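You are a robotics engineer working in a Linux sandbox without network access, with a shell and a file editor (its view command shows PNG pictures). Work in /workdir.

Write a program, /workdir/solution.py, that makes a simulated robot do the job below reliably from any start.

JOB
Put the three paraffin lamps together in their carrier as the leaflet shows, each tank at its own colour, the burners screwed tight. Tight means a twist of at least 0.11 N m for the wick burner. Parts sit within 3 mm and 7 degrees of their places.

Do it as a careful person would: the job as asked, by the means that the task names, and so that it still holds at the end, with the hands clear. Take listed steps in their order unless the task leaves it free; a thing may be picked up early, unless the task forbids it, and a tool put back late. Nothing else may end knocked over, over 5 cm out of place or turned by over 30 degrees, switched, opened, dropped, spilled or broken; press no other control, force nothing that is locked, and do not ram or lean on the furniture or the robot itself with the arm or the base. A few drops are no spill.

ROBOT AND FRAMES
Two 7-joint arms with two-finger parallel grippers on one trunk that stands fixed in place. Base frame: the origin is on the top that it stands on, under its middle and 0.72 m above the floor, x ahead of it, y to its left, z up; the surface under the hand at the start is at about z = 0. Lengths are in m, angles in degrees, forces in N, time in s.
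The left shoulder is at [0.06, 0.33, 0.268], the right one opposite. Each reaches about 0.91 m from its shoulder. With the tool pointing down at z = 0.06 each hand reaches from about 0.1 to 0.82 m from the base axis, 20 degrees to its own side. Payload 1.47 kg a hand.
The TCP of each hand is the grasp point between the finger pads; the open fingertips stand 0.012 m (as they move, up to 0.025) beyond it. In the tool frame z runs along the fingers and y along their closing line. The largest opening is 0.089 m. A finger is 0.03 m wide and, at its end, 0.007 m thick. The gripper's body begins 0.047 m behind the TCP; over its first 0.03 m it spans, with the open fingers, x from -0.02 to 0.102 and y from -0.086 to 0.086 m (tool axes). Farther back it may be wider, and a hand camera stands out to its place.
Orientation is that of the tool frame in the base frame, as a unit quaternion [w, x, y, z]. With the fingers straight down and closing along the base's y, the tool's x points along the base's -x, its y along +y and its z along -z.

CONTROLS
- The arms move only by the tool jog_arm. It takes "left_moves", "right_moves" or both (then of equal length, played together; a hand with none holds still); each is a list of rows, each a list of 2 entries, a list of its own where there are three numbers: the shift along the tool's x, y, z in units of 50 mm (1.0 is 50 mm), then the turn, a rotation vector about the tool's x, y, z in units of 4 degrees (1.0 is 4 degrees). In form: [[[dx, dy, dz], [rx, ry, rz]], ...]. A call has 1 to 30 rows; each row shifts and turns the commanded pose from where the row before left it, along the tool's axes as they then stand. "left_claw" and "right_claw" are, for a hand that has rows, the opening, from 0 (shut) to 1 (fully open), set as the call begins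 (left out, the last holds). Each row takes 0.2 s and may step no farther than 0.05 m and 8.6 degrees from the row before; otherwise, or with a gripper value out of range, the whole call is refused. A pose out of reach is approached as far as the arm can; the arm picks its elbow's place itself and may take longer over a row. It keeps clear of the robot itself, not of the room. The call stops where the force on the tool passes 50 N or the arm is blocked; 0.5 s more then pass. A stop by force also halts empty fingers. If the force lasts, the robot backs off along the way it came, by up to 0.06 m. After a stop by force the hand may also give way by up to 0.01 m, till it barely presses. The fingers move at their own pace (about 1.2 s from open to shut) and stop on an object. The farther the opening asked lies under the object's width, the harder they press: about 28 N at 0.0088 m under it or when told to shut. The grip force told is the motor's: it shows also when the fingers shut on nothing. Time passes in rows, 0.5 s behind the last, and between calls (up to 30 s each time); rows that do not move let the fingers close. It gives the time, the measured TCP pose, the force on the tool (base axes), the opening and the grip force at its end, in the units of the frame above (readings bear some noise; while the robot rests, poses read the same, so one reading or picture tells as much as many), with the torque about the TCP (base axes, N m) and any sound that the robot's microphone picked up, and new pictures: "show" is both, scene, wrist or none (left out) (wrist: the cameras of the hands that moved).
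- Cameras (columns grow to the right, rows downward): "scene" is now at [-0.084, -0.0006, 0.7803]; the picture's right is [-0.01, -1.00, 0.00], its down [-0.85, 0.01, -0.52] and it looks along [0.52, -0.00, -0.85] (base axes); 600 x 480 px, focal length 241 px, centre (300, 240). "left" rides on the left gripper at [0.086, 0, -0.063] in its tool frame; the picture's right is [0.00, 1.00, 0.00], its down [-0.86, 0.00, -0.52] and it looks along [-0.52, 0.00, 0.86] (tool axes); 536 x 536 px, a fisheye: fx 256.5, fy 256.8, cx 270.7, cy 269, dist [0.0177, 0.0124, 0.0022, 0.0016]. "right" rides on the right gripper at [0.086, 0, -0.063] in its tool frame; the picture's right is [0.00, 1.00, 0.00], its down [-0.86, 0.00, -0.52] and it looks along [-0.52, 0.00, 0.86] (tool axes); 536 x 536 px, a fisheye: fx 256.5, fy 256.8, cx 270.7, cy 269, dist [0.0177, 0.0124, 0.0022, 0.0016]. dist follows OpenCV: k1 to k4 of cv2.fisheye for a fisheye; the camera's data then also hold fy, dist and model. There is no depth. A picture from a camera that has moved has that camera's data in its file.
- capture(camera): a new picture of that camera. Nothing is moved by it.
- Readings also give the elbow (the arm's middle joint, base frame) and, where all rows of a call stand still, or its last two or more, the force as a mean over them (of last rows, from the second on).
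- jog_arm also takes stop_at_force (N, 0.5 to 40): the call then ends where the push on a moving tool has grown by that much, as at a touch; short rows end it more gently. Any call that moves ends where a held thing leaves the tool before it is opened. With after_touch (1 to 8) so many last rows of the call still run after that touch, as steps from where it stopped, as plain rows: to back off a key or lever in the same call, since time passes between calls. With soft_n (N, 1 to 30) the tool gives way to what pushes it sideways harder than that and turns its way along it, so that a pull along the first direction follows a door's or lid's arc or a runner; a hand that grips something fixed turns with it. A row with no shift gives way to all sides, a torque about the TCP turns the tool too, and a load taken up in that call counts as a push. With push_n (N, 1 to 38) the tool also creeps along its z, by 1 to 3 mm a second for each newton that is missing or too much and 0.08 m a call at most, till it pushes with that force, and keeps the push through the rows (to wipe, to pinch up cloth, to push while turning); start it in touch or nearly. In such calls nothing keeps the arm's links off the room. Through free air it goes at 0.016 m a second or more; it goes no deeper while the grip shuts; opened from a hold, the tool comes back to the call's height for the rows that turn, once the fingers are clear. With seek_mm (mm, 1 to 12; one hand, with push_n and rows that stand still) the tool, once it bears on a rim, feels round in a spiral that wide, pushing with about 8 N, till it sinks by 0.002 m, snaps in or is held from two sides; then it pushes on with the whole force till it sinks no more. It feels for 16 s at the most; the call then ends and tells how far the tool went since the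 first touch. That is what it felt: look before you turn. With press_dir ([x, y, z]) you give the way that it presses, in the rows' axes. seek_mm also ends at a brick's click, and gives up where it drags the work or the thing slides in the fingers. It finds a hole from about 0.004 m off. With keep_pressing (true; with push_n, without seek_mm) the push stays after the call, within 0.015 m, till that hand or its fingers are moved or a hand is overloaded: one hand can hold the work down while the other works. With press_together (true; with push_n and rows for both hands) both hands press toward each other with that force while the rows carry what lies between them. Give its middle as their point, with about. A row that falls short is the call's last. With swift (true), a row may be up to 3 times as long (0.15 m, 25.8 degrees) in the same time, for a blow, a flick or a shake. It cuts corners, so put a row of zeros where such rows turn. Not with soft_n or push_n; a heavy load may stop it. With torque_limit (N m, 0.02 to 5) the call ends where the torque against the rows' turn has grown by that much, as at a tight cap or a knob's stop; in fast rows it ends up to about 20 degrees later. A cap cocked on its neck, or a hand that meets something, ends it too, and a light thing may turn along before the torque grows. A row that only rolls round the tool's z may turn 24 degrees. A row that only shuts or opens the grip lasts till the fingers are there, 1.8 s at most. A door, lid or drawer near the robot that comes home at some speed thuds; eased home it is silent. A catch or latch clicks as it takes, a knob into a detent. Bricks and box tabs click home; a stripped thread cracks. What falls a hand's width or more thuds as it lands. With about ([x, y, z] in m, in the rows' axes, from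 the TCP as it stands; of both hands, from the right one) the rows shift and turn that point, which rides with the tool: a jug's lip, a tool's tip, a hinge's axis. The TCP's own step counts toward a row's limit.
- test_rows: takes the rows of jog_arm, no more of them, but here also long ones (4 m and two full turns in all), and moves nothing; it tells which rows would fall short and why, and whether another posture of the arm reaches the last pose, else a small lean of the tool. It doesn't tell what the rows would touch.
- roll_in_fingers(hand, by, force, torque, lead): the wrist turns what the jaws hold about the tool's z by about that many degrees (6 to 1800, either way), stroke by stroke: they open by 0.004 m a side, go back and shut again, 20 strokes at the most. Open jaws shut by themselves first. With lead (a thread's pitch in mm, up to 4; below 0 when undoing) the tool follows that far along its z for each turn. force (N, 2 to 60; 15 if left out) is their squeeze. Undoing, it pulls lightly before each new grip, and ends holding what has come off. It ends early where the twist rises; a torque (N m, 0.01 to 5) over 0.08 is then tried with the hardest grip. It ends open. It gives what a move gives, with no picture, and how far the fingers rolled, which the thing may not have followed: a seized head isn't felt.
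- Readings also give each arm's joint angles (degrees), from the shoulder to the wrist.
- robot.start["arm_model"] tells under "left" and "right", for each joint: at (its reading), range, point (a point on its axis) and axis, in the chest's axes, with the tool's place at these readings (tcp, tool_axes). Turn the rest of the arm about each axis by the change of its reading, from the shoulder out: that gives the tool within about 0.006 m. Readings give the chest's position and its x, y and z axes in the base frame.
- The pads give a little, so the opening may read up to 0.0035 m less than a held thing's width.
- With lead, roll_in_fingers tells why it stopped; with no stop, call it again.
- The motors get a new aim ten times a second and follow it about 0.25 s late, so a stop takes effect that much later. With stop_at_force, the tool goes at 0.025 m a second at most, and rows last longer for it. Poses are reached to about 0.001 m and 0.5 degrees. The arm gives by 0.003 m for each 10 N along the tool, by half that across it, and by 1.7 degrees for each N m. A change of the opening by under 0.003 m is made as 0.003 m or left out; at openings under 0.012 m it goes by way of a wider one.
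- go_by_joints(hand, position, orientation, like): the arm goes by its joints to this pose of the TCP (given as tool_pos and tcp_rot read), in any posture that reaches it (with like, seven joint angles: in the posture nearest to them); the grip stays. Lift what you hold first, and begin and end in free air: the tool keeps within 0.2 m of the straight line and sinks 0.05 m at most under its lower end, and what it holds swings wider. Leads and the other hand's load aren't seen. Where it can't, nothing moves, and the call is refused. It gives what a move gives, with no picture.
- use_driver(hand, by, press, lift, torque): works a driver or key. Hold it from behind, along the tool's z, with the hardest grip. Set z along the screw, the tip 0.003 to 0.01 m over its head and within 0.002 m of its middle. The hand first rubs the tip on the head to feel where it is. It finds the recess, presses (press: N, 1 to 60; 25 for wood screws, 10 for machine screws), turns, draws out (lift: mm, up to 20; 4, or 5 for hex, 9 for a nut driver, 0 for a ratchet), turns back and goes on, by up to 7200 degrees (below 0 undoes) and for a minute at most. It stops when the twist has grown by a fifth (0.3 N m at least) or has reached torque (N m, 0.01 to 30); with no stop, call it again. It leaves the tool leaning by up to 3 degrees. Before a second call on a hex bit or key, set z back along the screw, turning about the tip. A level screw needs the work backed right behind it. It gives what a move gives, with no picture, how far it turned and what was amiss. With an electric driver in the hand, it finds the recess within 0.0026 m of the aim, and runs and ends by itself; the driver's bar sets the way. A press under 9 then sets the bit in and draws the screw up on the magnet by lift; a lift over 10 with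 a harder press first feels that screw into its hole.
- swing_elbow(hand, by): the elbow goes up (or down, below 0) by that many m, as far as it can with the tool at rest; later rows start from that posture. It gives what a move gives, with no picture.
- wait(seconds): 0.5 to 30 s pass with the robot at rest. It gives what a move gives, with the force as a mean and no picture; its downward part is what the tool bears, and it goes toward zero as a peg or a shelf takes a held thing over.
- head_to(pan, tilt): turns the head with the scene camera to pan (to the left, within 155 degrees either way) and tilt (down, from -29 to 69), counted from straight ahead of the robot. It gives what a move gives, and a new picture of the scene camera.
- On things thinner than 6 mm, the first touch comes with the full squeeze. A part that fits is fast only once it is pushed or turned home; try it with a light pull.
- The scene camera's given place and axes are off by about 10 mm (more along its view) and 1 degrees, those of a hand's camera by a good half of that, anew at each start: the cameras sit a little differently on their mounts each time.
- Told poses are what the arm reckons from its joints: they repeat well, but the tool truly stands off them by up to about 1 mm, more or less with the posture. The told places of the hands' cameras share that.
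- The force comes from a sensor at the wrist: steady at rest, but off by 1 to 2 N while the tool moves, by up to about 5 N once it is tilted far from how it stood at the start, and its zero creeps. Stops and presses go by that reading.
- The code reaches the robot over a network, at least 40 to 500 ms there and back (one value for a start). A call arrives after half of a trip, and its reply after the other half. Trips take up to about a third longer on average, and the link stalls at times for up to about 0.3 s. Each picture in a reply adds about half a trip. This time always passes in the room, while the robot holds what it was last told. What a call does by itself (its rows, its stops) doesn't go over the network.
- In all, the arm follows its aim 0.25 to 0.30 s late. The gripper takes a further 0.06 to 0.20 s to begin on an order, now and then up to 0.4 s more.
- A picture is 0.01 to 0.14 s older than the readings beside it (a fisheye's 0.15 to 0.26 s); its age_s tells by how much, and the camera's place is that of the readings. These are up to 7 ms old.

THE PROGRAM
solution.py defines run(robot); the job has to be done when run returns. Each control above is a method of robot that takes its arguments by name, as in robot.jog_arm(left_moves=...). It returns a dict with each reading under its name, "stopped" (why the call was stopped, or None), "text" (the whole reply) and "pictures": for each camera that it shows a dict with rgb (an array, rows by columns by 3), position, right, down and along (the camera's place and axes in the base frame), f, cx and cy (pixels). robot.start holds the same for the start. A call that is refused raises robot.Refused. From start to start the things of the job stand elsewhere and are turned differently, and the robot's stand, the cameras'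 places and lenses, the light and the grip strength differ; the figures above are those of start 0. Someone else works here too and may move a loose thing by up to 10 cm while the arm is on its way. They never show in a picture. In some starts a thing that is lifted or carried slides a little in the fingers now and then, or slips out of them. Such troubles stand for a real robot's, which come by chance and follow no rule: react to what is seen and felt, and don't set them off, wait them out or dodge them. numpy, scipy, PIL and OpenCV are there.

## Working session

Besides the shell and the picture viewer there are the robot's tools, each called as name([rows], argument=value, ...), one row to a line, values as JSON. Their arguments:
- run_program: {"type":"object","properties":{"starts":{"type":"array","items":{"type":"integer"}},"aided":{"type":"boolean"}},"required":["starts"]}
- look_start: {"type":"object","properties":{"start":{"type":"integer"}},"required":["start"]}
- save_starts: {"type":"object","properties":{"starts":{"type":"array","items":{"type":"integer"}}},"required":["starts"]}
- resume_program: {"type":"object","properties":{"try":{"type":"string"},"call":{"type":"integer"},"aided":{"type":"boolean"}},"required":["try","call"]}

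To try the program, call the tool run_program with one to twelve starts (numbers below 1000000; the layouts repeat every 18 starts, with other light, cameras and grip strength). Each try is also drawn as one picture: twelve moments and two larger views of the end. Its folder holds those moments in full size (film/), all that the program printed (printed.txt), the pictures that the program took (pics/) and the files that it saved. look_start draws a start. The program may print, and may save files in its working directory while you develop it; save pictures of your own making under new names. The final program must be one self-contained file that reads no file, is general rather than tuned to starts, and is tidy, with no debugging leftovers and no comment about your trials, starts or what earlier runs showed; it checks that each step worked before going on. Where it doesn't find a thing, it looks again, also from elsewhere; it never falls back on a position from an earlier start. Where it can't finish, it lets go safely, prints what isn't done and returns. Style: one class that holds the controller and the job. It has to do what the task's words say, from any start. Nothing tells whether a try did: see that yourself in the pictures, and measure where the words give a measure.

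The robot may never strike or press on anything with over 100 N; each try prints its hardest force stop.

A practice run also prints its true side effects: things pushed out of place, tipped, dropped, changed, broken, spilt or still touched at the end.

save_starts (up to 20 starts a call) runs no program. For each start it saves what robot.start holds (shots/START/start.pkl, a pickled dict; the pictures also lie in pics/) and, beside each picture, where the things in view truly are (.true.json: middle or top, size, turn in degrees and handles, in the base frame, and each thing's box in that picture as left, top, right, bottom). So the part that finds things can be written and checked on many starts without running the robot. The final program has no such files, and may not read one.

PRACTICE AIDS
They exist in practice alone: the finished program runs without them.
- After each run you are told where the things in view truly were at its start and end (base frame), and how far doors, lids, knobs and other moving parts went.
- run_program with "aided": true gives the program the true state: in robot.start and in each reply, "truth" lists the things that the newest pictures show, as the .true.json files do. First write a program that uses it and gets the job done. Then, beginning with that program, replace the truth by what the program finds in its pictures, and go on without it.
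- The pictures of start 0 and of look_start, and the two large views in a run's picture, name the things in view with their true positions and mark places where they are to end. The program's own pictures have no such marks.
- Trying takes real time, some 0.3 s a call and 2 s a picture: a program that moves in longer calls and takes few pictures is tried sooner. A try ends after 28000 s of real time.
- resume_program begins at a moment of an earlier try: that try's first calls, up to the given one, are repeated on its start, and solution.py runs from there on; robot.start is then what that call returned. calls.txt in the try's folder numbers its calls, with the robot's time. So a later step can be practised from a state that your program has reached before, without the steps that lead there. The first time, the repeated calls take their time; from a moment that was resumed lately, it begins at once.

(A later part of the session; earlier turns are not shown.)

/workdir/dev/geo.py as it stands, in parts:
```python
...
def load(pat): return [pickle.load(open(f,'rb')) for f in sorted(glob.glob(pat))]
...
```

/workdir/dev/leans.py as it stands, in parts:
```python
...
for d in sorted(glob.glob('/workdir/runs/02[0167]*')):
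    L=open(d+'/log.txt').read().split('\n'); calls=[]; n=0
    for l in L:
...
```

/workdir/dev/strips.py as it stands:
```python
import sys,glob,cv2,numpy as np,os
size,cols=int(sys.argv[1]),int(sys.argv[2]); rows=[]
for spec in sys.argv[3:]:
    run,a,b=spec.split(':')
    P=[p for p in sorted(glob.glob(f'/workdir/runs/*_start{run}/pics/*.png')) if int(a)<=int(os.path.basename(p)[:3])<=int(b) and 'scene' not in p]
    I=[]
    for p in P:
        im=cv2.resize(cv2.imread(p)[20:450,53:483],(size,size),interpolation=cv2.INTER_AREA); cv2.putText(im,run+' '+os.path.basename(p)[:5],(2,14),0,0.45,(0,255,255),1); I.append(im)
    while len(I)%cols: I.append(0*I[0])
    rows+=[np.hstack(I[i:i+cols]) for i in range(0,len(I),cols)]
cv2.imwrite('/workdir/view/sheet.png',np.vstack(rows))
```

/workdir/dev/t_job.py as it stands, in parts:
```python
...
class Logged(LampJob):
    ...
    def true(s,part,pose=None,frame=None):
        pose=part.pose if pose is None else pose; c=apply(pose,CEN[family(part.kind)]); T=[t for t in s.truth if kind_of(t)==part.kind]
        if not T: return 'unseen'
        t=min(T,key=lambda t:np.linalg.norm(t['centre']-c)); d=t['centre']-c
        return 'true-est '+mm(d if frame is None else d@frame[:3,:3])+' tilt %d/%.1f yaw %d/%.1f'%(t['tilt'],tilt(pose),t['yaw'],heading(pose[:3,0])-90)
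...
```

View /workdir/view/a.png

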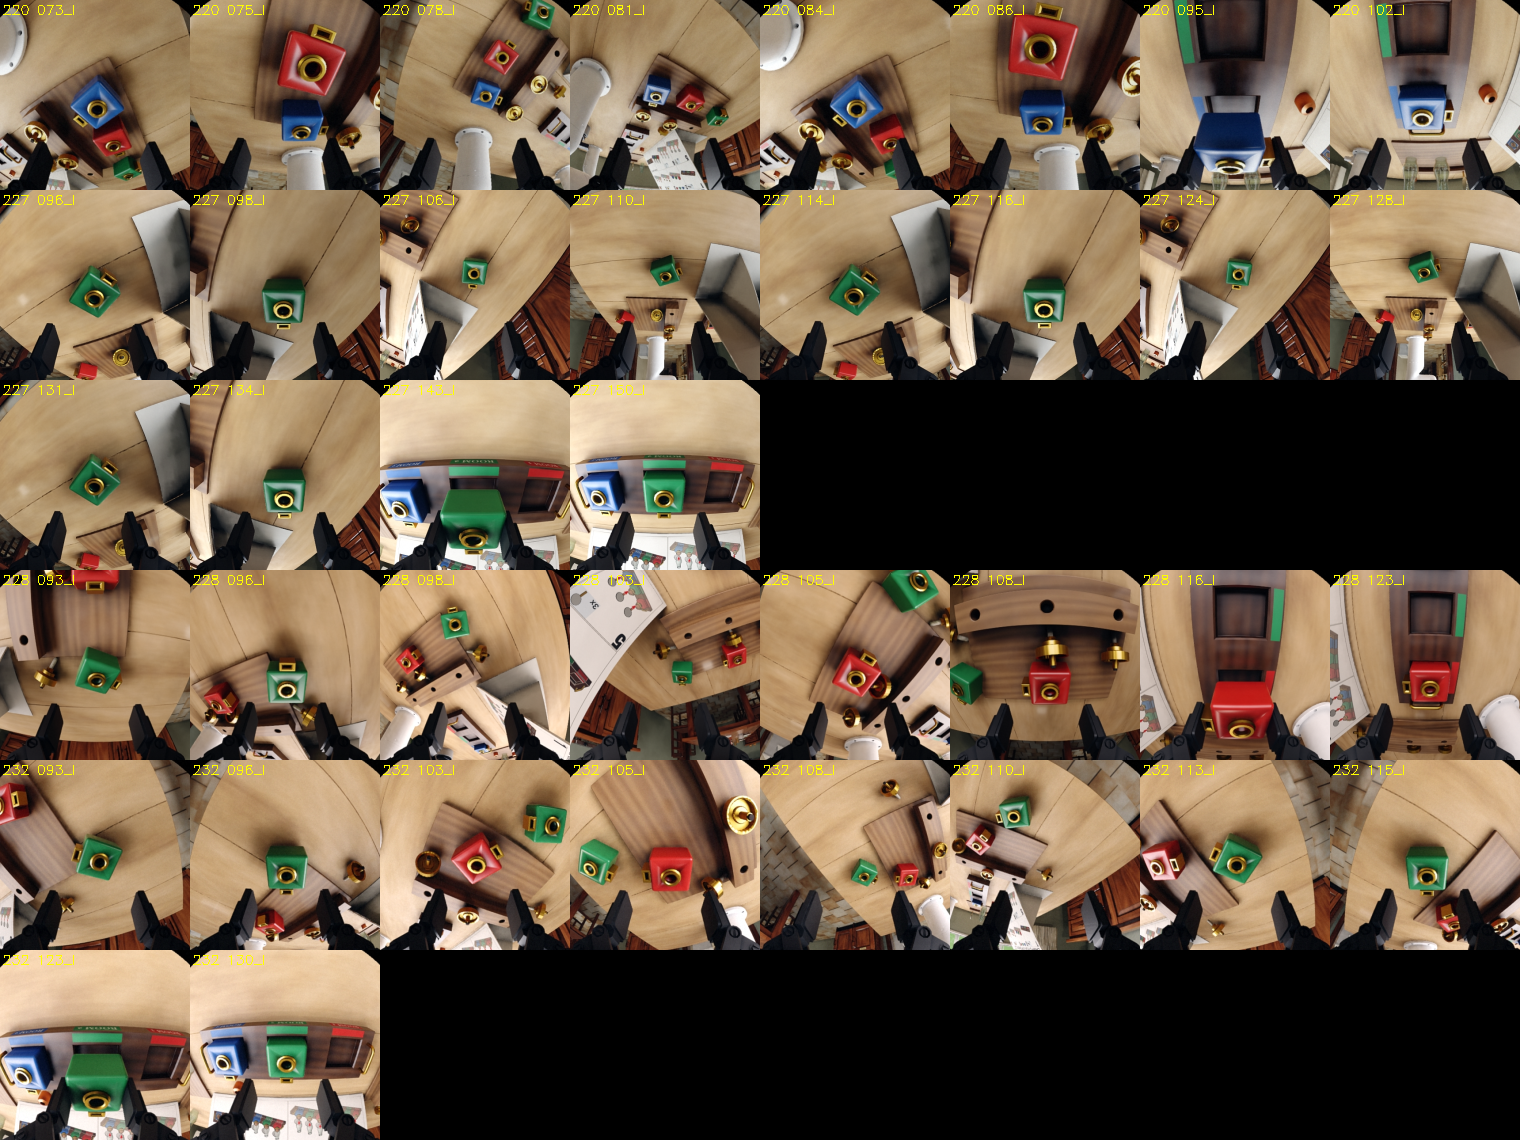

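View /workdir/view/b.png

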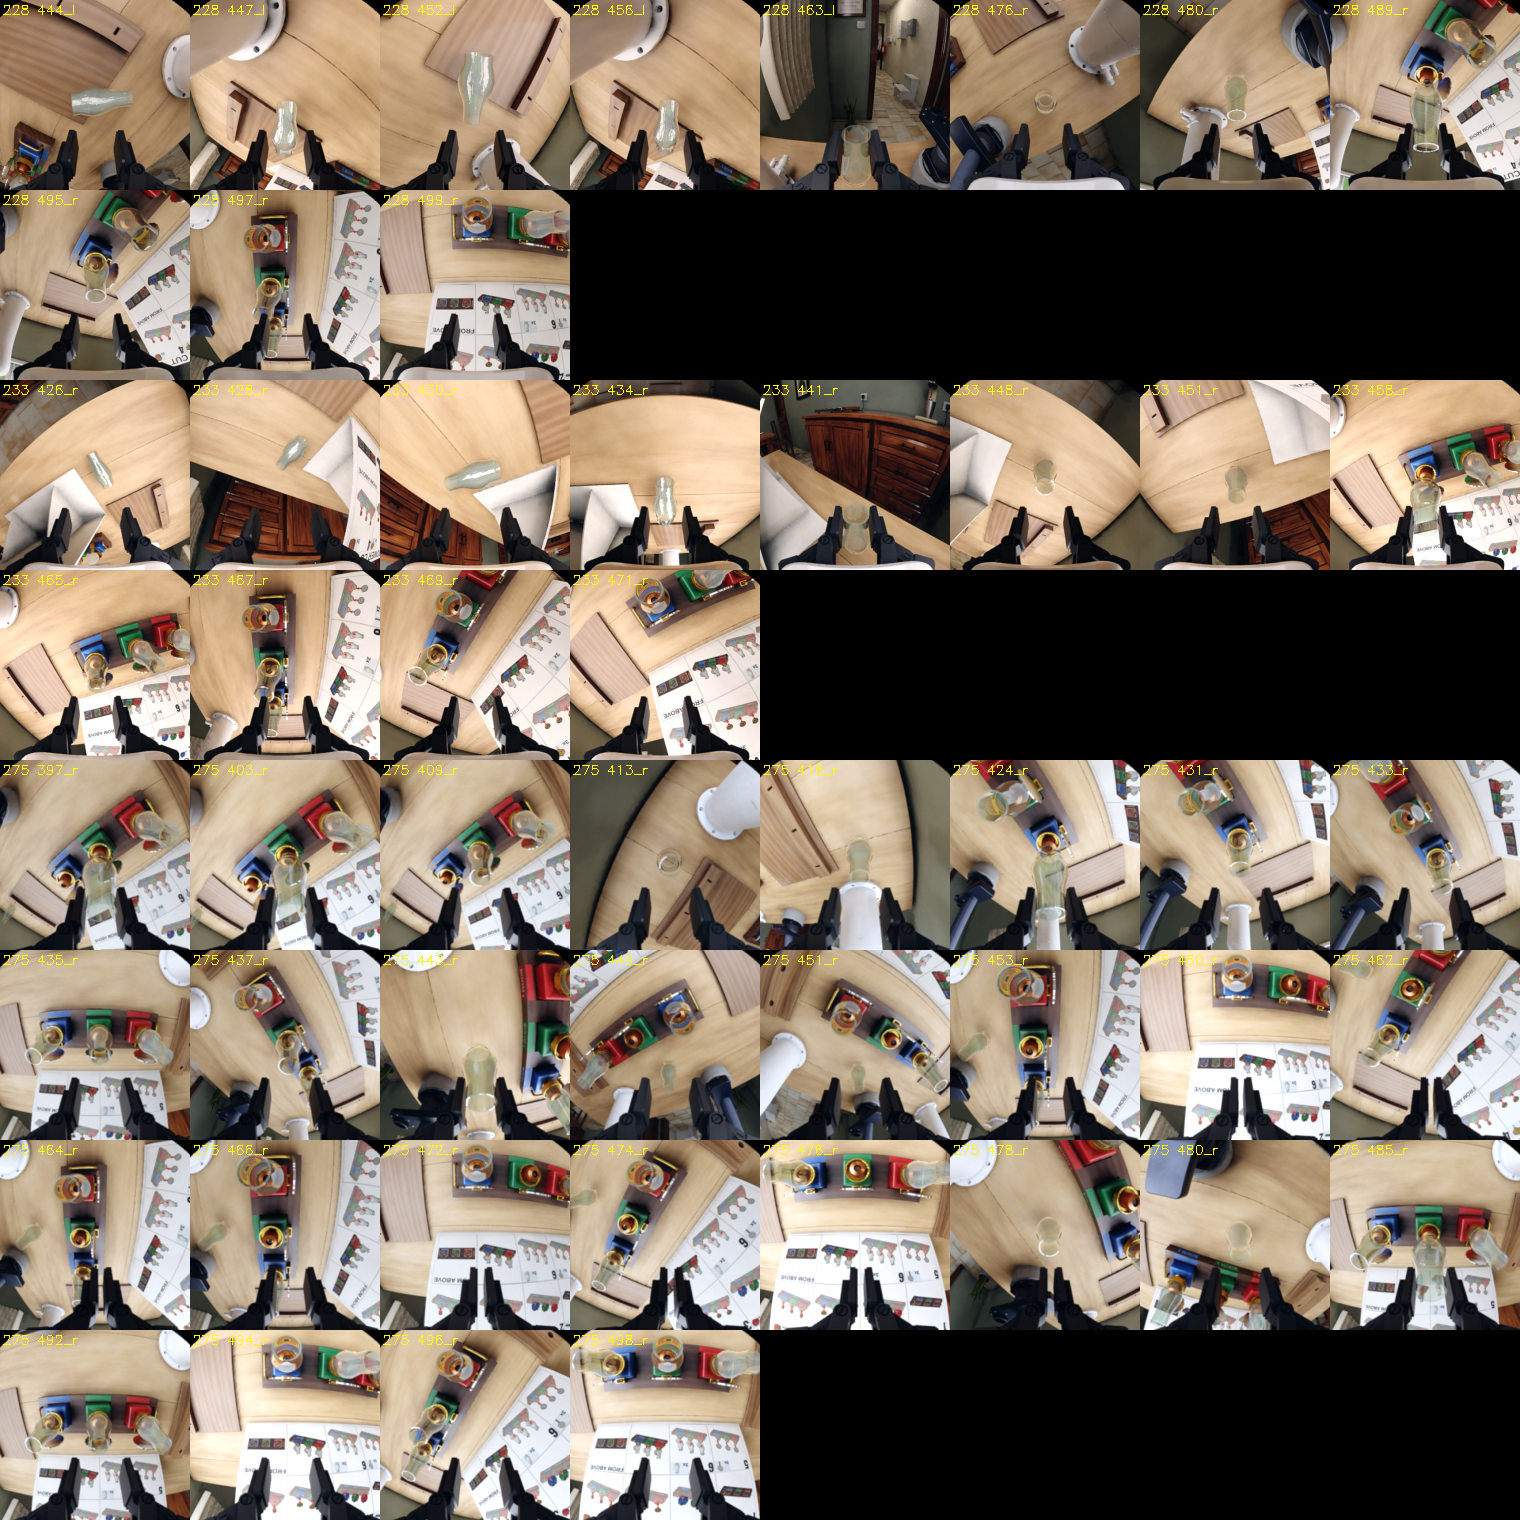

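```bash
cd /workdir; sed -n 52,85p src/b_shapes.py; cat dev/t_job.py | head -90; ls runs | cut -c1-3 | uniq -c | tr '\n' ' '
```

```text
# and is pushed with so many newtons till the slack or less is left.
STEPS = {
    "tank": Record(spins=2, seat=shift(-0.0045, 0, 0.014), entry=0.0145, push=12, slack=0.005),
    "burner": Record(spins=18, seat=shift(z=0.019), entry=0.027, push=5, slack=0.012),
    "dome": Record(spins=18, seat=shift(z=0.057), entry=0.022, push=4, slack=0.004),
    "reflector": Record(spins=2, seat=shift(0.032, 0, 0.022), entry=0.018, push=5, slack=0.009),
    "chimney": Record(spins=18, seat=shift(z=0.057), entry=0.025, push=4, slack=0.004),
}


def hold(width, middle, frame=DOWNWARD, pitches=(20, 140), bites=BITES, cost=0.0, press=0.0):
    """A way to hold a part across a width, with the tool in a frame at the middle of that width.

    The tool may pitch by so much for a seat and for a stopover. A bite tells how deep the middle lies between the fingers
    and how far to their side. The hand comes lower by the press, so that the fingers slide on the table.
    """
    return Record(width=width, middle=middle, frame=frame, pitches=pitches, bites=bites, cost=cost, press=press)


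HOLDS = {
    "tank": (hold(0.0541, (0, 0, 0.029)), hold(0.0641, (0.005, 0, 0.029), turn("z", 90) @ DOWNWARD, cost=2)),
    "burner": (hold(0.0422, (0, 0, 0.042), pitches=(70, 140)),
               hold(0.0114, (0, 0, 0.0407), DOWNWARD @ turn("x", 90) @ shift(z=-0.0211), (-1, 10), BITES[:1], cost=10)),
    "dome": (hold(0.0269, (0, 0, 0.0185)),),
    "reflector": (hold(0.003, (0, 0, 0.068), turn("z", 90) @ DOWNWARD, (50, -1)),
                  hold(0.0522, (0, 0, 0.0665), DOWNWARD, (70, 90), ((-0.001, 0.0125), (-0.001, -0.0125)), 8, 0.002)),
    "chimney": (hold(0.0296, (0, 0, 0.083)),),
}
HOVER = 0.06
SPARE = 0.01
TIGHTENING = 0.16
THREAD_DEGREES = 600
RETAKES = 8
CLEAR_CHANGE = 0.0012
    # dev
import pickle, time, traceback
np.set_printoptions(precision=4,suppress=True,linewidth=200)
def kind_of(t):
    n=t['name']
    if 'rail' in n or 'rack' in n or 'board' in n: return None
    return n.split()[0]+' tank' if 'tank' in n else 'burner' if 'wick' in n else 'dome' if 'dome' in n else 'chimney' if 'glass' in n else 'reflector' if 'reflector' in n else 'carrier' if 'carrier' in n else None
CEN=dict(tank=[.0053,0,.023],burner=[0,0,.03],dome=[0,0,.0125],chimney=[0,0,.048],reflector=[0,0,.0465],carrier=[0,0,.026])
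CAMERA_MOUNT = np.array([[0, -0.8556, -0.5176, 0.0864], [1, 0, 0, 0], [0, -0.5176, 0.8556, -0.0632], [0, 0, 0, 1]])
def mm(v): return '['+' '.join('%.1f'%(x*1e3) for x in v)+']'
def six(d): return mm(d[:3,3])+'<'+' '.join('%.1f'%x for x in Rotation.from_matrix(d[:3,:3]).as_rotvec(degrees=True))+'>'
class Logged(LampJob):
    limit=2400
    def __init__(s,robot):
        s.log=open('log.txt','w'); s.snaps=open('snaps.pkl','wb'); s.t0=time.time(); s.ncall=0; s.truth=robot.start.get('truth') or []; s.errors=0; s.story=[]
        super().__init__(robot); pickle.dump(robot.start,s.snaps)
    def note(s,*a): print(*a,file=s.log); s.log.flush()
    def say(s,*a): s.note('**',*a); s.story.append(' '.join(map(str,a)))
    def command(s,name,**k):
        if s.reading.get('clock',0)>s.limit: s.limit=1e9; raise Stuck('time')
        t=time.time(); h=k.get('hand') or k.get('camera') or ('left' if 'left_moves' in k else 'right'); s.ncall+=1
        try: o=super().command(name,**k)
        except s.robot.Refused as e:
            s.say('REFUSED',s.ncall,name); s.note(h,'from',s.reading[h+'_joint angles'],'to',np.round(k.get('like',[]),1).tolist(),np.round(k.get('position',[]),3),str(e)[:300]); raise
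        r=s.reading; extra={a:(round(b,3) if isinstance(b,float) else b) for a,b in k.items() if a not in('hand','position','orientation','like','camera') and not a.endswith('_moves')}
        s.truth=o.get('truth') or s.truth; off=np.abs(np.array(k['like'])-r[h+'_joint angles']).max() if 'like' in k else 0
        s.note(' ',s.ncall,'%.1f'%r['clock'],name[:4],h[0],r[h+'_tool_pos'],np.round(r[h+'_joint angles']).astype(int).tolist(),'w',r[h+'_gripper_width'],'F',r[h+'_contact_force'],extra or '','OFF %s'%np.round(k['like']).astype(int).tolist() if off>12 else '',(o.get('stopped') or '')[:160],[(a,b) for a,b in o.items() if 'sound' in a or 'hear' in a] or '')
        if name=='roll_in_fingers' or 'heard' in o['text'] or 'thud' in o['text']: s.note('TEXT',o['text'][:900].replace('\n',' '))
        if o.get('stopped') and 'as much as was asked' not in o['stopped'] and 'bears again' not in o['stopped'] and name!='roll_in_fingers': s.say('STOPPED',s.ncall,name,o['stopped'][:70])
        if o.get('pictures'):
            for hand,p in o['pictures'].items():
                cv2.imwrite('p%04d.png'%s.ncall,np.ascontiguousarray(p['rgb'][:,:,::-1]))
                pickle.dump(dict(call=s.ncall,hand=hand,pic={a:b for a,b in p.items() if a!='rgb'},truth=o.get('truth'),reading={a:b for a,b in r.items() if a not in('pictures','truth','text')},
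                    things=[vars(t) for t in s.things],held={a:[i for i,t in enumerate(s.things) if t is b] for a,b in s.held.items()},mounts=s.mounts,stack=[f.name for f in traceback.extract_stack()[-7:-1]]),s.snaps); s.snaps.flush()
        return o
    def true(s,part,pose=None,frame=None):
        pose=part.pose if pose is None else pose; c=apply(pose,CEN[family(part.kind)]); T=[t for t in s.truth if kind_of(t)==part.kind]
        if not T: return 'unseen'
        t=min(T,key=lambda t:np.linalg.norm(t['centre']-c)); d=t['centre']-c
        return 'true-est '+mm(d if frame is None else d@frame[:3,:3])+' tilt %d/%.1f yaw %d/%.1f'%(t['tilt'],tilt(pose),t['yaw'],heading(pose[:3,0])-90)
    def survey(s):
        super().survey(); s.note('SURVEY',s.missing(),[six(invert(CAMERA_MOUNT)@s.mounts[h]) for h in HANDS])
        for t in s.things[1:]: s.note('   ',t.kind,six(t.pose),round(getattr(t,'likeness',0),2))
        if s.missing(): s.say('missing',s.missing())
    def plan(s,part,place,hands):
        t=time.process_time(); p=super().plan(part,place,hands)
        s.note('PLAN',part.kind,middle(part).round(3),'tilt %.0f'%tilt(part.pose),p and(p.hand,'pitch',p.pitch,'cost %.1f'%p.cost,p.final,'w%.0f'%(p.way.width*1e3)),'cpu %.1f'%(time.process_time()-t))
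        if p is None: s.say('NOPLAN',s.ncall,part.kind)
        return p
    def travel(s,h,g):
        r=super().travel(h,g)
        if not r: s.say('NOROUTE',s.ncall,h); s.note(np.degrees(g).round())
        return r
    def identify(s,part,poses,views):
        r=super().identify(part,poses,views)
        if not s.unexplored: s.note('IDENT',part.kind,'%.2f'%part.likeness,s.true(part))
        return r
    def search(s,*a): s.say('SEARCH',s.ncall,s.missing()); super().search(*a); s.say('->',s.ncall,s.missing())
    def grasp(s,part,plan):
        r=super().grasp(part,plan); T=s.tool(plan.hand)
        s.note('GRASP',r,s.opening(plan.hand),r and six(part.grip@plan.grip),r and s.true(part,T@part.grip,T))
        if not r: s.say('MISSED',s.ncall,part.kind)
        return r
    def measure_held(s,view,again=False):
        part=s.held[view.hand]; g=part.grip; before=s.true(part,view.tool@g,view.tool); super().measure_held(view,again); c=CEN[family(part.kind)]
        s.note('HELD',part.kind,'prior:',before,'| moved',mm(apply(part.grip,c)-apply(g,c)),'foot',mm(part.grip[:3,3]-g[:3,3]),'like %.2f'%s.likeness(part,part.pose,[view]),'swung %.1f'%angle(g[:3,2],part.grip[:3,2]))
        if angle(g[:3,2],part.grip[:3,2])>1.5: s.say('swung',s.ncall,part.kind,'%.0f'%angle(g[:3,2],part.grip[:3,2]))
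    def measure_base(s,place,view):
        b=s.base(place); P=b.pose; r=super().measure_base(place,view)
        s.note('BASE',b.kind,r,six(invert(level(P))@level(b.pose)),'like %.2f'%s.likeness(b,b.pose,[view]),s.true(b))
        if not r: s.say('CARRIER MOVED',s.ncall)
        return r
    def lower(s,hand,goal,entry,push):
        g0=super().lower(hand,goal,entry,push); g=-0.099 if g0 is None else g0; part=s.held[hand]; s.note('LOWER',part.kind,'gap %.1f'%(g*1e3),'off',mm(((s.tool(hand)@part.grip)-goal)[:2,3]),s.true(part,s.tool(hand)@part.grip))
        if g>STEPS[family(part.kind)].slack or g0 is None: s.say('rim',s.ncall,family(part.kind),'%.0f'%(g*1e3))
        return g0
    def ease_in(s,hand,goal,feel):
        g=super().ease_in(hand,goal,feel); s.say('feel' if feel else 'press','%.0f'%(g*1e3)); return g
    def screw(s,hand,place):
        z=s.tool(hand)[2,3]; r=super().screw(hand,place); s.note('SCREW',r,place.turned,'sank %.1f'%((z-s.tool(hand)[2,3])*1e3))
        if not r: s.say('NOT TIGHT',s.ncall)
        return r
    def is_seated(s,place,part,view):
        n=s.ncall; r=super().is_seated(place,part,view); s.note('CONFIRM',place.paint,part.kind,r,six(invert(s.seat(place))@part.pose),'like %.2f'%s.likeness(part,part.pose,[view]),s.true(part,s.seat(place)))
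        if not r or s.ncall>n: s.say('confirm',s.ncall,part.kind,r)
        return r
    def retake(s,place): s.say('RETAKE',s.ncall,place.paint,place.step); super().retake(place)
    def take_off(s,place): s.note('TAKEOFF',place.paint,bool(place.part)); super().take_off(place)
    def push_aside(s,part): s.say('PUSH',s.ncall,part.kind); super().push_aside(part)
    def lean(s,seat,view):
      1 002       1 003       1 004       1 005       1 006       1 007       1 008       2 009       1 010      12 011       1 012      12 013       1 014       1 015      12 016      12 017      12 018       1 019      12 020      12 021       3 025      12 026      12 027      12 028      12 029      12 030 
```

```bash
cd /workdir; python3 dev/strips.py 190 8 228:412:444 222:291:304 && cp view/sheet.png view/a.png; for r in 029_start222:424 029_start226:385 030_start228:424; do d=${r%:*}; echo $d; ls runs/$d/pics/*.png | grep -v scene | sed 's/.*\///; s/_\(.\).*/\1/' | tail -32 | tr '\n' ' '; echo; done
```

```text
029_start222
397r 405r 410r 416r 419r 424r 433r 439r 441r 446r 454r 463r 467r 473r 479r 481r 483r 485r 492r 498r 500r 502r 508r 510r 512r 518l 521l 527l 533l 535l 537l 539l 
029_start226
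323r 325r 331r 339r 341r 343r 345r 347r 353r 359r 362r 365r 371r 377r 381r 385r 394r 396r 399r 401r 409r 427r 435r 438r 443r 451r 453r 459r 466r 469r 471r 473r 
030_start228
350r 358r 360r 362r 364r 370r 373r 375r 379r 381r 388r 390r 400l 405l 412l 418l 423r 426r 433r 439r 444l 447l 452l 456l 463l 476r 480r 489r 495r 497r 499r 501r 
```

View /workdir/view/a.png

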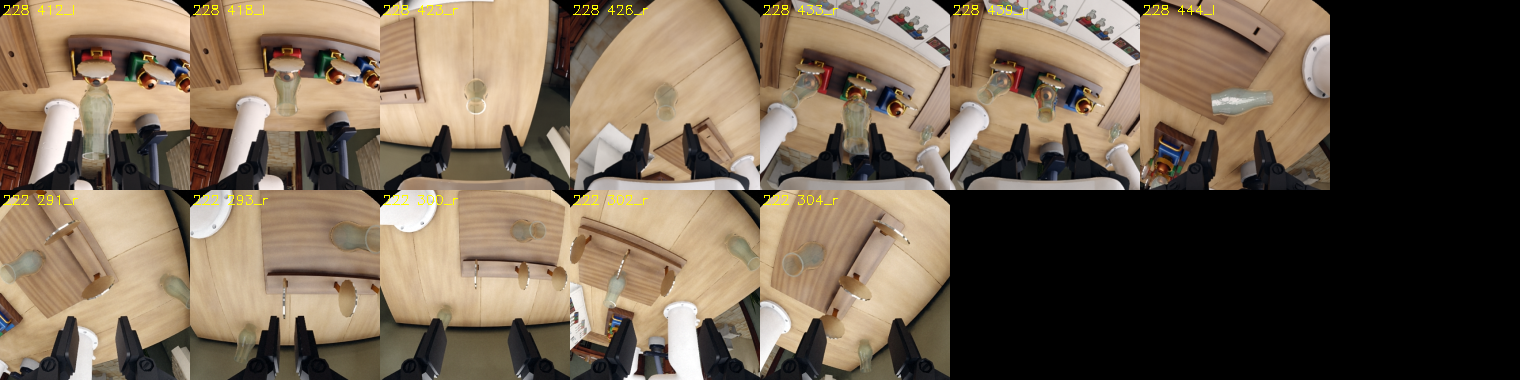

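```bash
cd /workdir; sed -n 90,125p dev/t_job.py | cut -c1-260; for f in runs/0{16,17,18,20,21,26,27,28}_*/log.txt; do [ -f $f ] && grep -H "^\*\* LOST\|^\*\* lost" $f | sed 's/runs\///; s/\/log.txt//'; done | tr '\n' ';' | cut -c1-3000; echo; for b in 016 017 018 020 021; do echo $b $(cat runs/${b}_*/log.txt | grep -c "^GRASP True"); done
```

```text
    def lean(s,seat,view):
        r=super().lean(seat,view); s.note('TIPPED',r,s.true(Record(kind='reflector',pose=seat)))
        if r!=0: s.say('tipped',s.ncall,r)
        return r
    def identify_in_slot(s,part,views):
        r=super().identify_in_slot(part,views); s.note('SLOT','%.2f'%part.likeness,s.true(part)); return r
    def has_lost(s,hand):
        k=s.held[hand].kind
        if s.opening(hand)<0.5*s.held[hand].width: s.say('LOST',s.ncall,k)
        return super().has_lost(hand)
    def install(s,part,place):
        s.note('INSTALL',place and place.paint,part.kind,s.reading['clock'])
        try: super().install(part,place)
        except (Stuck,s.robot.Refused): raise
        except Exception:
            s.errors+=1; s.say('ERROR',s.ncall,traceback.format_exc()[-400:])
            if s.errors>2 or any(s.held.values()): raise Stuck('errors')
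def run(robot):
    j=Logged(robot)
    try: j.run()
    finally: print('real',round(time.time()-j.t0),'sim',j.reading['clock'],'calls',j.ncall,'; '.join(j.story)[:900])
016_start56:** LOST 84 green tank;016_start57:** LOST 455 chimney;016_start57:** LOST 503 chimney;016_start57:** LOST 520 chimney;016_start59:** LOST 221 dome;016_start60:** LOST 64 blue tank;016_start61:** LOST 77 green tank;016_start61:** LOST 215 dome;016_start61:** LOST 262 dome;016_start61:** LOST 284 dome;016_start61:** LOST 389 reflector;016_start61:** LOST 423 reflector;016_start61:** LOST 440 reflector;016_start61:** LOST 708 chimney;016_start61:** LOST 769 chimney;016_start61:** LOST 937 chimney;016_start61:** LOST 961 chimney;016_start61:** LOST 1090 chimney;016_start62:** LOST 134 burner;016_start62:** LOST 304 reflector;016_start62:** LOST 405 chimney;016_start63:** LOST 163 burner;016_start63:** LOST 182 burner;016_start65:** LOST 65 blue tank;016_start65:** LOST 154 burner;016_start65:** LOST 273 reflector;016_start65:** LOST 358 reflector;016_start65:** LOST 427 reflector;016_start65:** LOST 444 reflector;016_start65:** LOST 735 reflector;016_start65:** LOST 752 reflector;016_start65:** LOST 864 chimney;016_start65:** LOST 881 chimney;016_start66:** LOST 132 burner;016_start68:** LOST 87 green tank;016_start68:** LOST 237 dome;016_start68:** LOST 310 reflector;016_start68:** LOST 327 reflector;016_start68:** LOST 359 reflector;016_start68:** LOST 376 reflector;016_start68:** LOST 393 reflector;016_start71:** LOST 277 burner;016_start71:** LOST 291 burner;016_start71:** LOST 337 dome;016_start71:** LOST 421 reflector;016_start71:** LOST 469 reflector;018_start78:** LOST 250 dome;018_start79:** LOST 93 red tank;018_start79:** LOST 342 chimney;018_start84:** LOST 64 blue tank;018_start88:**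 LOST 61 blue tank;020_start116:** LOST 202 dome;021_start128:** LOST 297 reflector;021_start133:** LOST 364 chimney;021_start134:** LOST 64 blue tank;021_start138:** LOST 98 blue tank;021_start138:** LOST 111 blue tank;021_start138:** LOST 443 chimney;021_start140:** LOST 389 chimney;021_start142:** LOST 451 chimney;021_start143:** LOST 151 burner;027_start158:** LOST 139 burner;027_start158:** LOST 302 reflector;

016 198
017 36
018 217
020 221
021 241
```

```bash
cd /workdir; for e in 018_start79:342 021_start133:364 021_start138:443 021_start140:389 021_start142:451 021_start138:98; do d=${e%:*}; n=${e#*:}; echo "=== $e"; L=$(grep -n "^\*\* LOST $n" runs/$d/log.txt | cut -d: -f1); sed -n "$((L-9)),$((L+14))p" runs/$d/log.txt | grep -v "^BASE\|^SLOT" | sed -E 's/\[-?[0-9]+(, -?[0-9]+){6}\]//' | cut -c1-150 | awk 'NR<=10 || /IDENT|PLAN/'; done
```

```text
=== 018_start79:342
  338 1021.9 jog_ r [0.6264, -0.5365, 0.1596]  w 0.0403 F [-0.1, 0.7, -0.1] {'show': 'wrist', 'right_claw': 0.445}   
IDENT chimney 0.70 true-est [0.7 0.2 0.1] tilt 0/0.0 yaw 27/-90.0
PLAN chimney [ 0.627 -0.537  0.04 ] tilt 0 ('right', 'pitch', 0, 'cost 2.8', True, 'w30') cpu 0.2
  339 1026.2 jog_ r [0.6275, -0.5369, 0.0996]  w 0.0403 F [0.0, 0.7, -0.1] {'stop_at_force': 8}   
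  340 1027.7 jog_ r [0.6276, -0.537, 0.1]  w 0.03 F [-0.1, 0.7, -0.2] {'right_claw': 0.0}   
GRASP True 0.03 [0.3 0.0 0.4]<-0.0 -0.1 0.0> true-est [-0.5 -0.4 -0.1] tilt 0/0.1 yaw 27/-89.9
  341 1029.6 jog_ r [0.6275, -0.5376, 0.2142]  w 0.0 F [0.0, 0.9, -0.7]   stopped in row 5 (right hand): the held thing left the tool; the commanded p
** STOPPED 341 jog_arm stopped in row 5 (right hand): the held thing left the tool; the comma
  342 1030.8 jog_ r [0.6276, -0.5376, 0.2141]  w 0.0 F [0.1, 0.5, -0.4] {'right_claw': 0.0}   
** LOST 342 chimney
PLAN chimney [ 0.628 -0.537  0.04 ] tilt 0 ('right', 'pitch', 0, 'cost 3.4', True, 'w30') cpu 0.2
=== 021_start133:364
  360 960.5 jog_ r [0.1458, -0.5934, 0.1601]  w 0.0408 F [0.7, 1.0, -0.4] {'show': 'wrist', 'right_claw': 0.445}   
IDENT chimney 0.68 true-est [0.3 0.5 -0.2] tilt 0/0.0 yaw 3/-90.0
PLAN chimney [ 0.147 -0.593  0.04 ] tilt 0 ('right', 'pitch', 0, 'cost 3.2', True, 'w30') cpu 0.2
  361 964.9 jog_ r [0.1468, -0.5932, 0.0995]  w 0.0408 F [0.8, 1.6, -0.4] {'stop_at_force': 8}   
  362 966.1 jog_ r [0.1469, -0.5936, 0.0998]  w 0.0312 F [0.9, 1.4, -0.4] {'right_claw': 0.0}   
GRASP True 0.0312 [0.1 0.0 -0.0]<0.0 -0.2 0.0> true-est [-0.4 0.4 0.1] tilt 0/0.2 yaw 3/-89.9
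  363 967.7 jog_ r [0.1465, -0.593, 0.2083]  w 0.0 F [0.4, 1.4, -0.5]   stopped in row 5 (right hand): the held thing left the tool; the commanded pos
** STOPPED 363 jog_arm stopped in row 5 (right hand): the held thing left the tool; the comma
  364 968.6 jog_ r [0.1466, -0.5932, 0.2084]  w 0.0 F [0.2, 1.1, -0.1] {'right_claw': 0.0}   
** LOST 364 chimney
PLAN chimney [ 0.147 -0.595  0.04 ] tilt 0 ('right', 'pitch', 0, 'cost 3.8', True, 'w30') cpu 0.2
=== 021_start138:443
  440 1165.1 jog_ l [0.0694, -0.2183, 0.0979]  w 0.0307 F [-0.1, -0.6, 0.2] {'left_claw': 0.0}   
GRASP True 0.0307 [-0.0 0.0 -0.2]<-0.0 -0.1 -0.0> true-est [0.1 -1.9 -0.7] tilt 1/0.1 yaw 175/-90.1
  441 1166.8 jog_ l [0.07, -0.2172, 0.2203]  w 0.0307 F [0.0, -0.7, 0.0]    
  442 1167.7 go_b l [0.07, -0.2174, 0.22]  w 0.0 F [0.0, -0.6, 0.0]  OFF [62, -24, 7, 133, 24, 66, 113] stopped (left hand): the held thing left the t
TEXT clock: 1167.7 left_tool_pos: [0.07, -0.2174, 0.22] left_tcp_rot: [0.087, 0.853, 0.492, -0.151] left_contact_force: [0.0, -0.6, 0.0] left_ft_torqu
** STOPPED 442 go_by_joints stopped (left hand): the held thing left the tool; the commanded pose 
** NOROUTE 442 left
[ 39. -25.  -4. 143.  15.  74.  50.]
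  443 1168.6 jog_ l [0.07, -0.2174, 0.2201]  w 0.0 F [0.1, -0.5, 0.1] {'left_claw': 0.0}   
** LOST 443 chimney
PLAN chimney [ 0.555 -0.279  0.04 ] tilt 0 ('right', 'pitch', 0, 'cost 4.0', True, 'w30') cpu 0.2
=== 021_start140:389
  385 1116.8 jog_ r [0.5988, -0.5286, 0.1606]  w 0.0404 F [0.7, 0.5, -0.5] {'show': 'wrist', 'right_claw': 0.445}   
IDENT chimney 0.64 true-est [0.2 -0.1 -0.3] tilt 0/0.0 yaw 37/-90.0
PLAN chimney [ 0.599 -0.529  0.04 ] tilt 0 ('right', 'pitch', 0, 'cost 2.9', True, 'w30') cpu 0.2
  386 1121.1 jog_ r [0.5983, -0.5291, 0.0993]  w 0.0404 F [0.4, 0.3, -0.3] {'stop_at_force': 8}   
  387 1122.9 jog_ r [0.5983, -0.5291, 0.1002]  w 0.0312 F [0.3, 0.4, 0.1] {'right_claw': 0.0}   
GRASP True 0.0312 [-0.5 0.0 0.2]<0.0 -0.3 0.0> true-est [-0.2 -0.3 0.3] tilt 0/0.2 yaw 37/-90.0
  388 1124.8 jog_ r [0.5976, -0.5289, 0.2205]  w 0.0 F [1.0, 0.5, 0.1]   stopped in row 5 (right hand): the held thing left the tool; the commanded po
** STOPPED 388 jog_arm stopped in row 5 (right hand): the held thing left the tool; the comma
  389 1126.1 jog_ r [0.5978, -0.5288, 0.2203]  w 0.0 F [1.0, 0.6, 0.1] {'right_claw': 0.0}   
** LOST 389 chimney
PLAN chimney [ 0.623 -0.589  0.024] tilt 98 ('right', 'pitch', -130, 'cost 14.2', False, 'w30') cpu 9.6
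=== 021_start142:451
  448 1124.1 jog_ r [0.3075, 0.0153, 0.17]  w 0.0312 F [-0.2, 0.2, 0.2] {'right_claw': 0.0}   
GRASP True 0.0312 [0.2 0.0 -0.8]<-0.0 0.3 -0.0> true-est [-0.0 -0.7 0.1] tilt 0/0.1 yaw -27/-89.9
  449 1125.3 jog_ r [0.3075, 0.0149, 0.2204]  w 0.0312 F [-0.3, 0.3, -0.4]    
  450 1127.4 go_b r [0.1763, 0.056, 0.2094]  w 0.0 F [-0.3, 0.3, 0.0]   stopped (right hand): the held thing left the tool; the commanded pose is now 
TEXT clock: 1127.4 left_tool_pos: [0.4853, 0.3504, 0.5163] left_tcp_rot: [0.068, 0.997, -0.028, 0.019] left_contact_force: [-0.4, 0.2, -0.5] left_ft_t
** STOPPED 450 go_by_joints stopped (right hand): the held thing left the tool; the commanded pose
** NOROUTE 450 right
[ 63.  -7.  11. 138.   1.  48. -88.]
  451 1128.2 jog_ r [0.1765, 0.056, 0.2095]  w 0.0 F [-0.2, 0.4, 0.0] {'right_claw': 0.0}   
** LOST 451 chimney
=== 021_start138:98
  94 219.1 jog_ l [0.1988, 0.513, 0.1085]  w 0.0741 F [0.4, -0.5, -0.4] {'show': 'wrist', 'left_claw': 0.833}   
IDENT blue tank 0.75 true-est [0.1 -0.4 0.3] tilt 0/0.0 yaw 31/31.1
PLAN blue tank [0.202 0.509 0.03 ] tilt 0 ('left', 'pitch', 0, 'cost 6.9', True, 'w64') cpu 0.3
  95 225.1 jog_ l [0.1988, 0.5133, 0.0486]  w 0.0741 F [0.7, -0.5, -0.3] {'stop_at_force': 8}   
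  96 227.0 jog_ l [0.1988, 0.5134, 0.0488]  w 0.0645 F [0.7, -0.3, -0.5] {'left_claw': 0.0}   
GRASP True 0.0645 [0.1 0.0 0.2]<0.0 0.1 0.0> true-est [0.7 1.2 -0.3] tilt 0/0.1 yaw 31/31.2
  97 228.3 jog_ l [0.1989, 0.5135, 0.0991]  w 0.0385 F [0.6, -0.4, -0.8]   stopped in row 2 (left hand): the held thing left the tool; the commanded p
** STOPPED 97 jog_arm stopped in row 2 (left hand): the held thing left the tool; the comman
  98 229.3 jog_ l [0.1989, 0.5135, 0.0992]  w 0.0 F [0.7, -0.4, -0.4] {'left_claw': 0.0}   
** LOST 98 blue tank
PLAN blue tank [0.202 0.509 0.029] tilt 0 ('left', 'pitch', 0, 'cost 7.5', True, 'w64') cpu 0.4
IDENT blue tank 0.69 true-est [0.4 0.1 0.3] tilt 0/0.0 yaw 31/31.3
```

```bash
cd /workdir; python3 - <<'EOF'
import json,cv2,numpy as np
for t in json.load(open('shots/3/pics/000_right.true.json'))['things']:
    if t['name']=='reflector': print(t); break
a=cv2.imread('runs/030_start228/pics/418_l'+'eft.png')[90:300,170:500]
b=cv2.imread('runs/030_start228/pics/439_right.png')[130:340,60:390]
cv2.imwrite('view/a.png',cv2.resize(np.hstack([a,b]),None,fx=2.2,fy=2.2,interpolation=cv2.INTER_CUBIC))
EOF
python3 -m py_compile solution.py && echo compiles; cmp solution.py runs/030_start242/solution.py && echo "same as last run"; grep -n "open(\|pickle\|imwrite\|truth\|\.load\|sleep" solution.py; grep -n "^import\|^from\|^class \|^def run\|print(" solution.py; grep -n -i "start [0-9]\|trial\|earlier run\|debug\|TODO" solution.py
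```

```text
{'name': 'reflector', 'centre': [0.211, -0.287, 0.055], 'size': [0.054, 0.003, 0.093], 'yaw': -90.0, 'tilt': 1, 'foot_top_z': [0.008, 0.101], 'box': [95, 66, 147, 97]}
compiles
same as last run
6:import contextlib
7:import functools
8:import itertools
9:import math
10:from types import SimpleNamespace as Record
12:import cv2
13:import numpy as np
14:from scipy import ndimage
15:from scipy.sparse.csgraph import dijkstra
16:from scipy.spatial import ConvexHull, cKDTree
17:from scipy.spatial.transform import Rotation
416:class Stuck(Exception):
420:class LampJob:
1616:            print("Giving up:", problem)
1623:        print("Not done: " + ", ".join(left) if left else "The three lamps are put together.")
1626:def run(robot):
```

View /workdir/view/a.png

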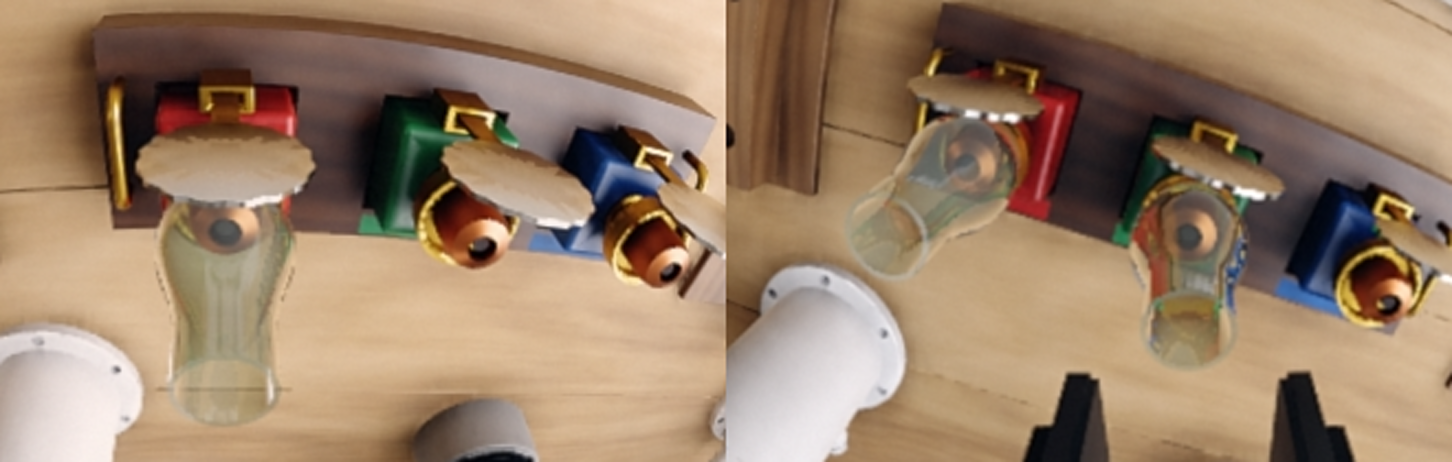

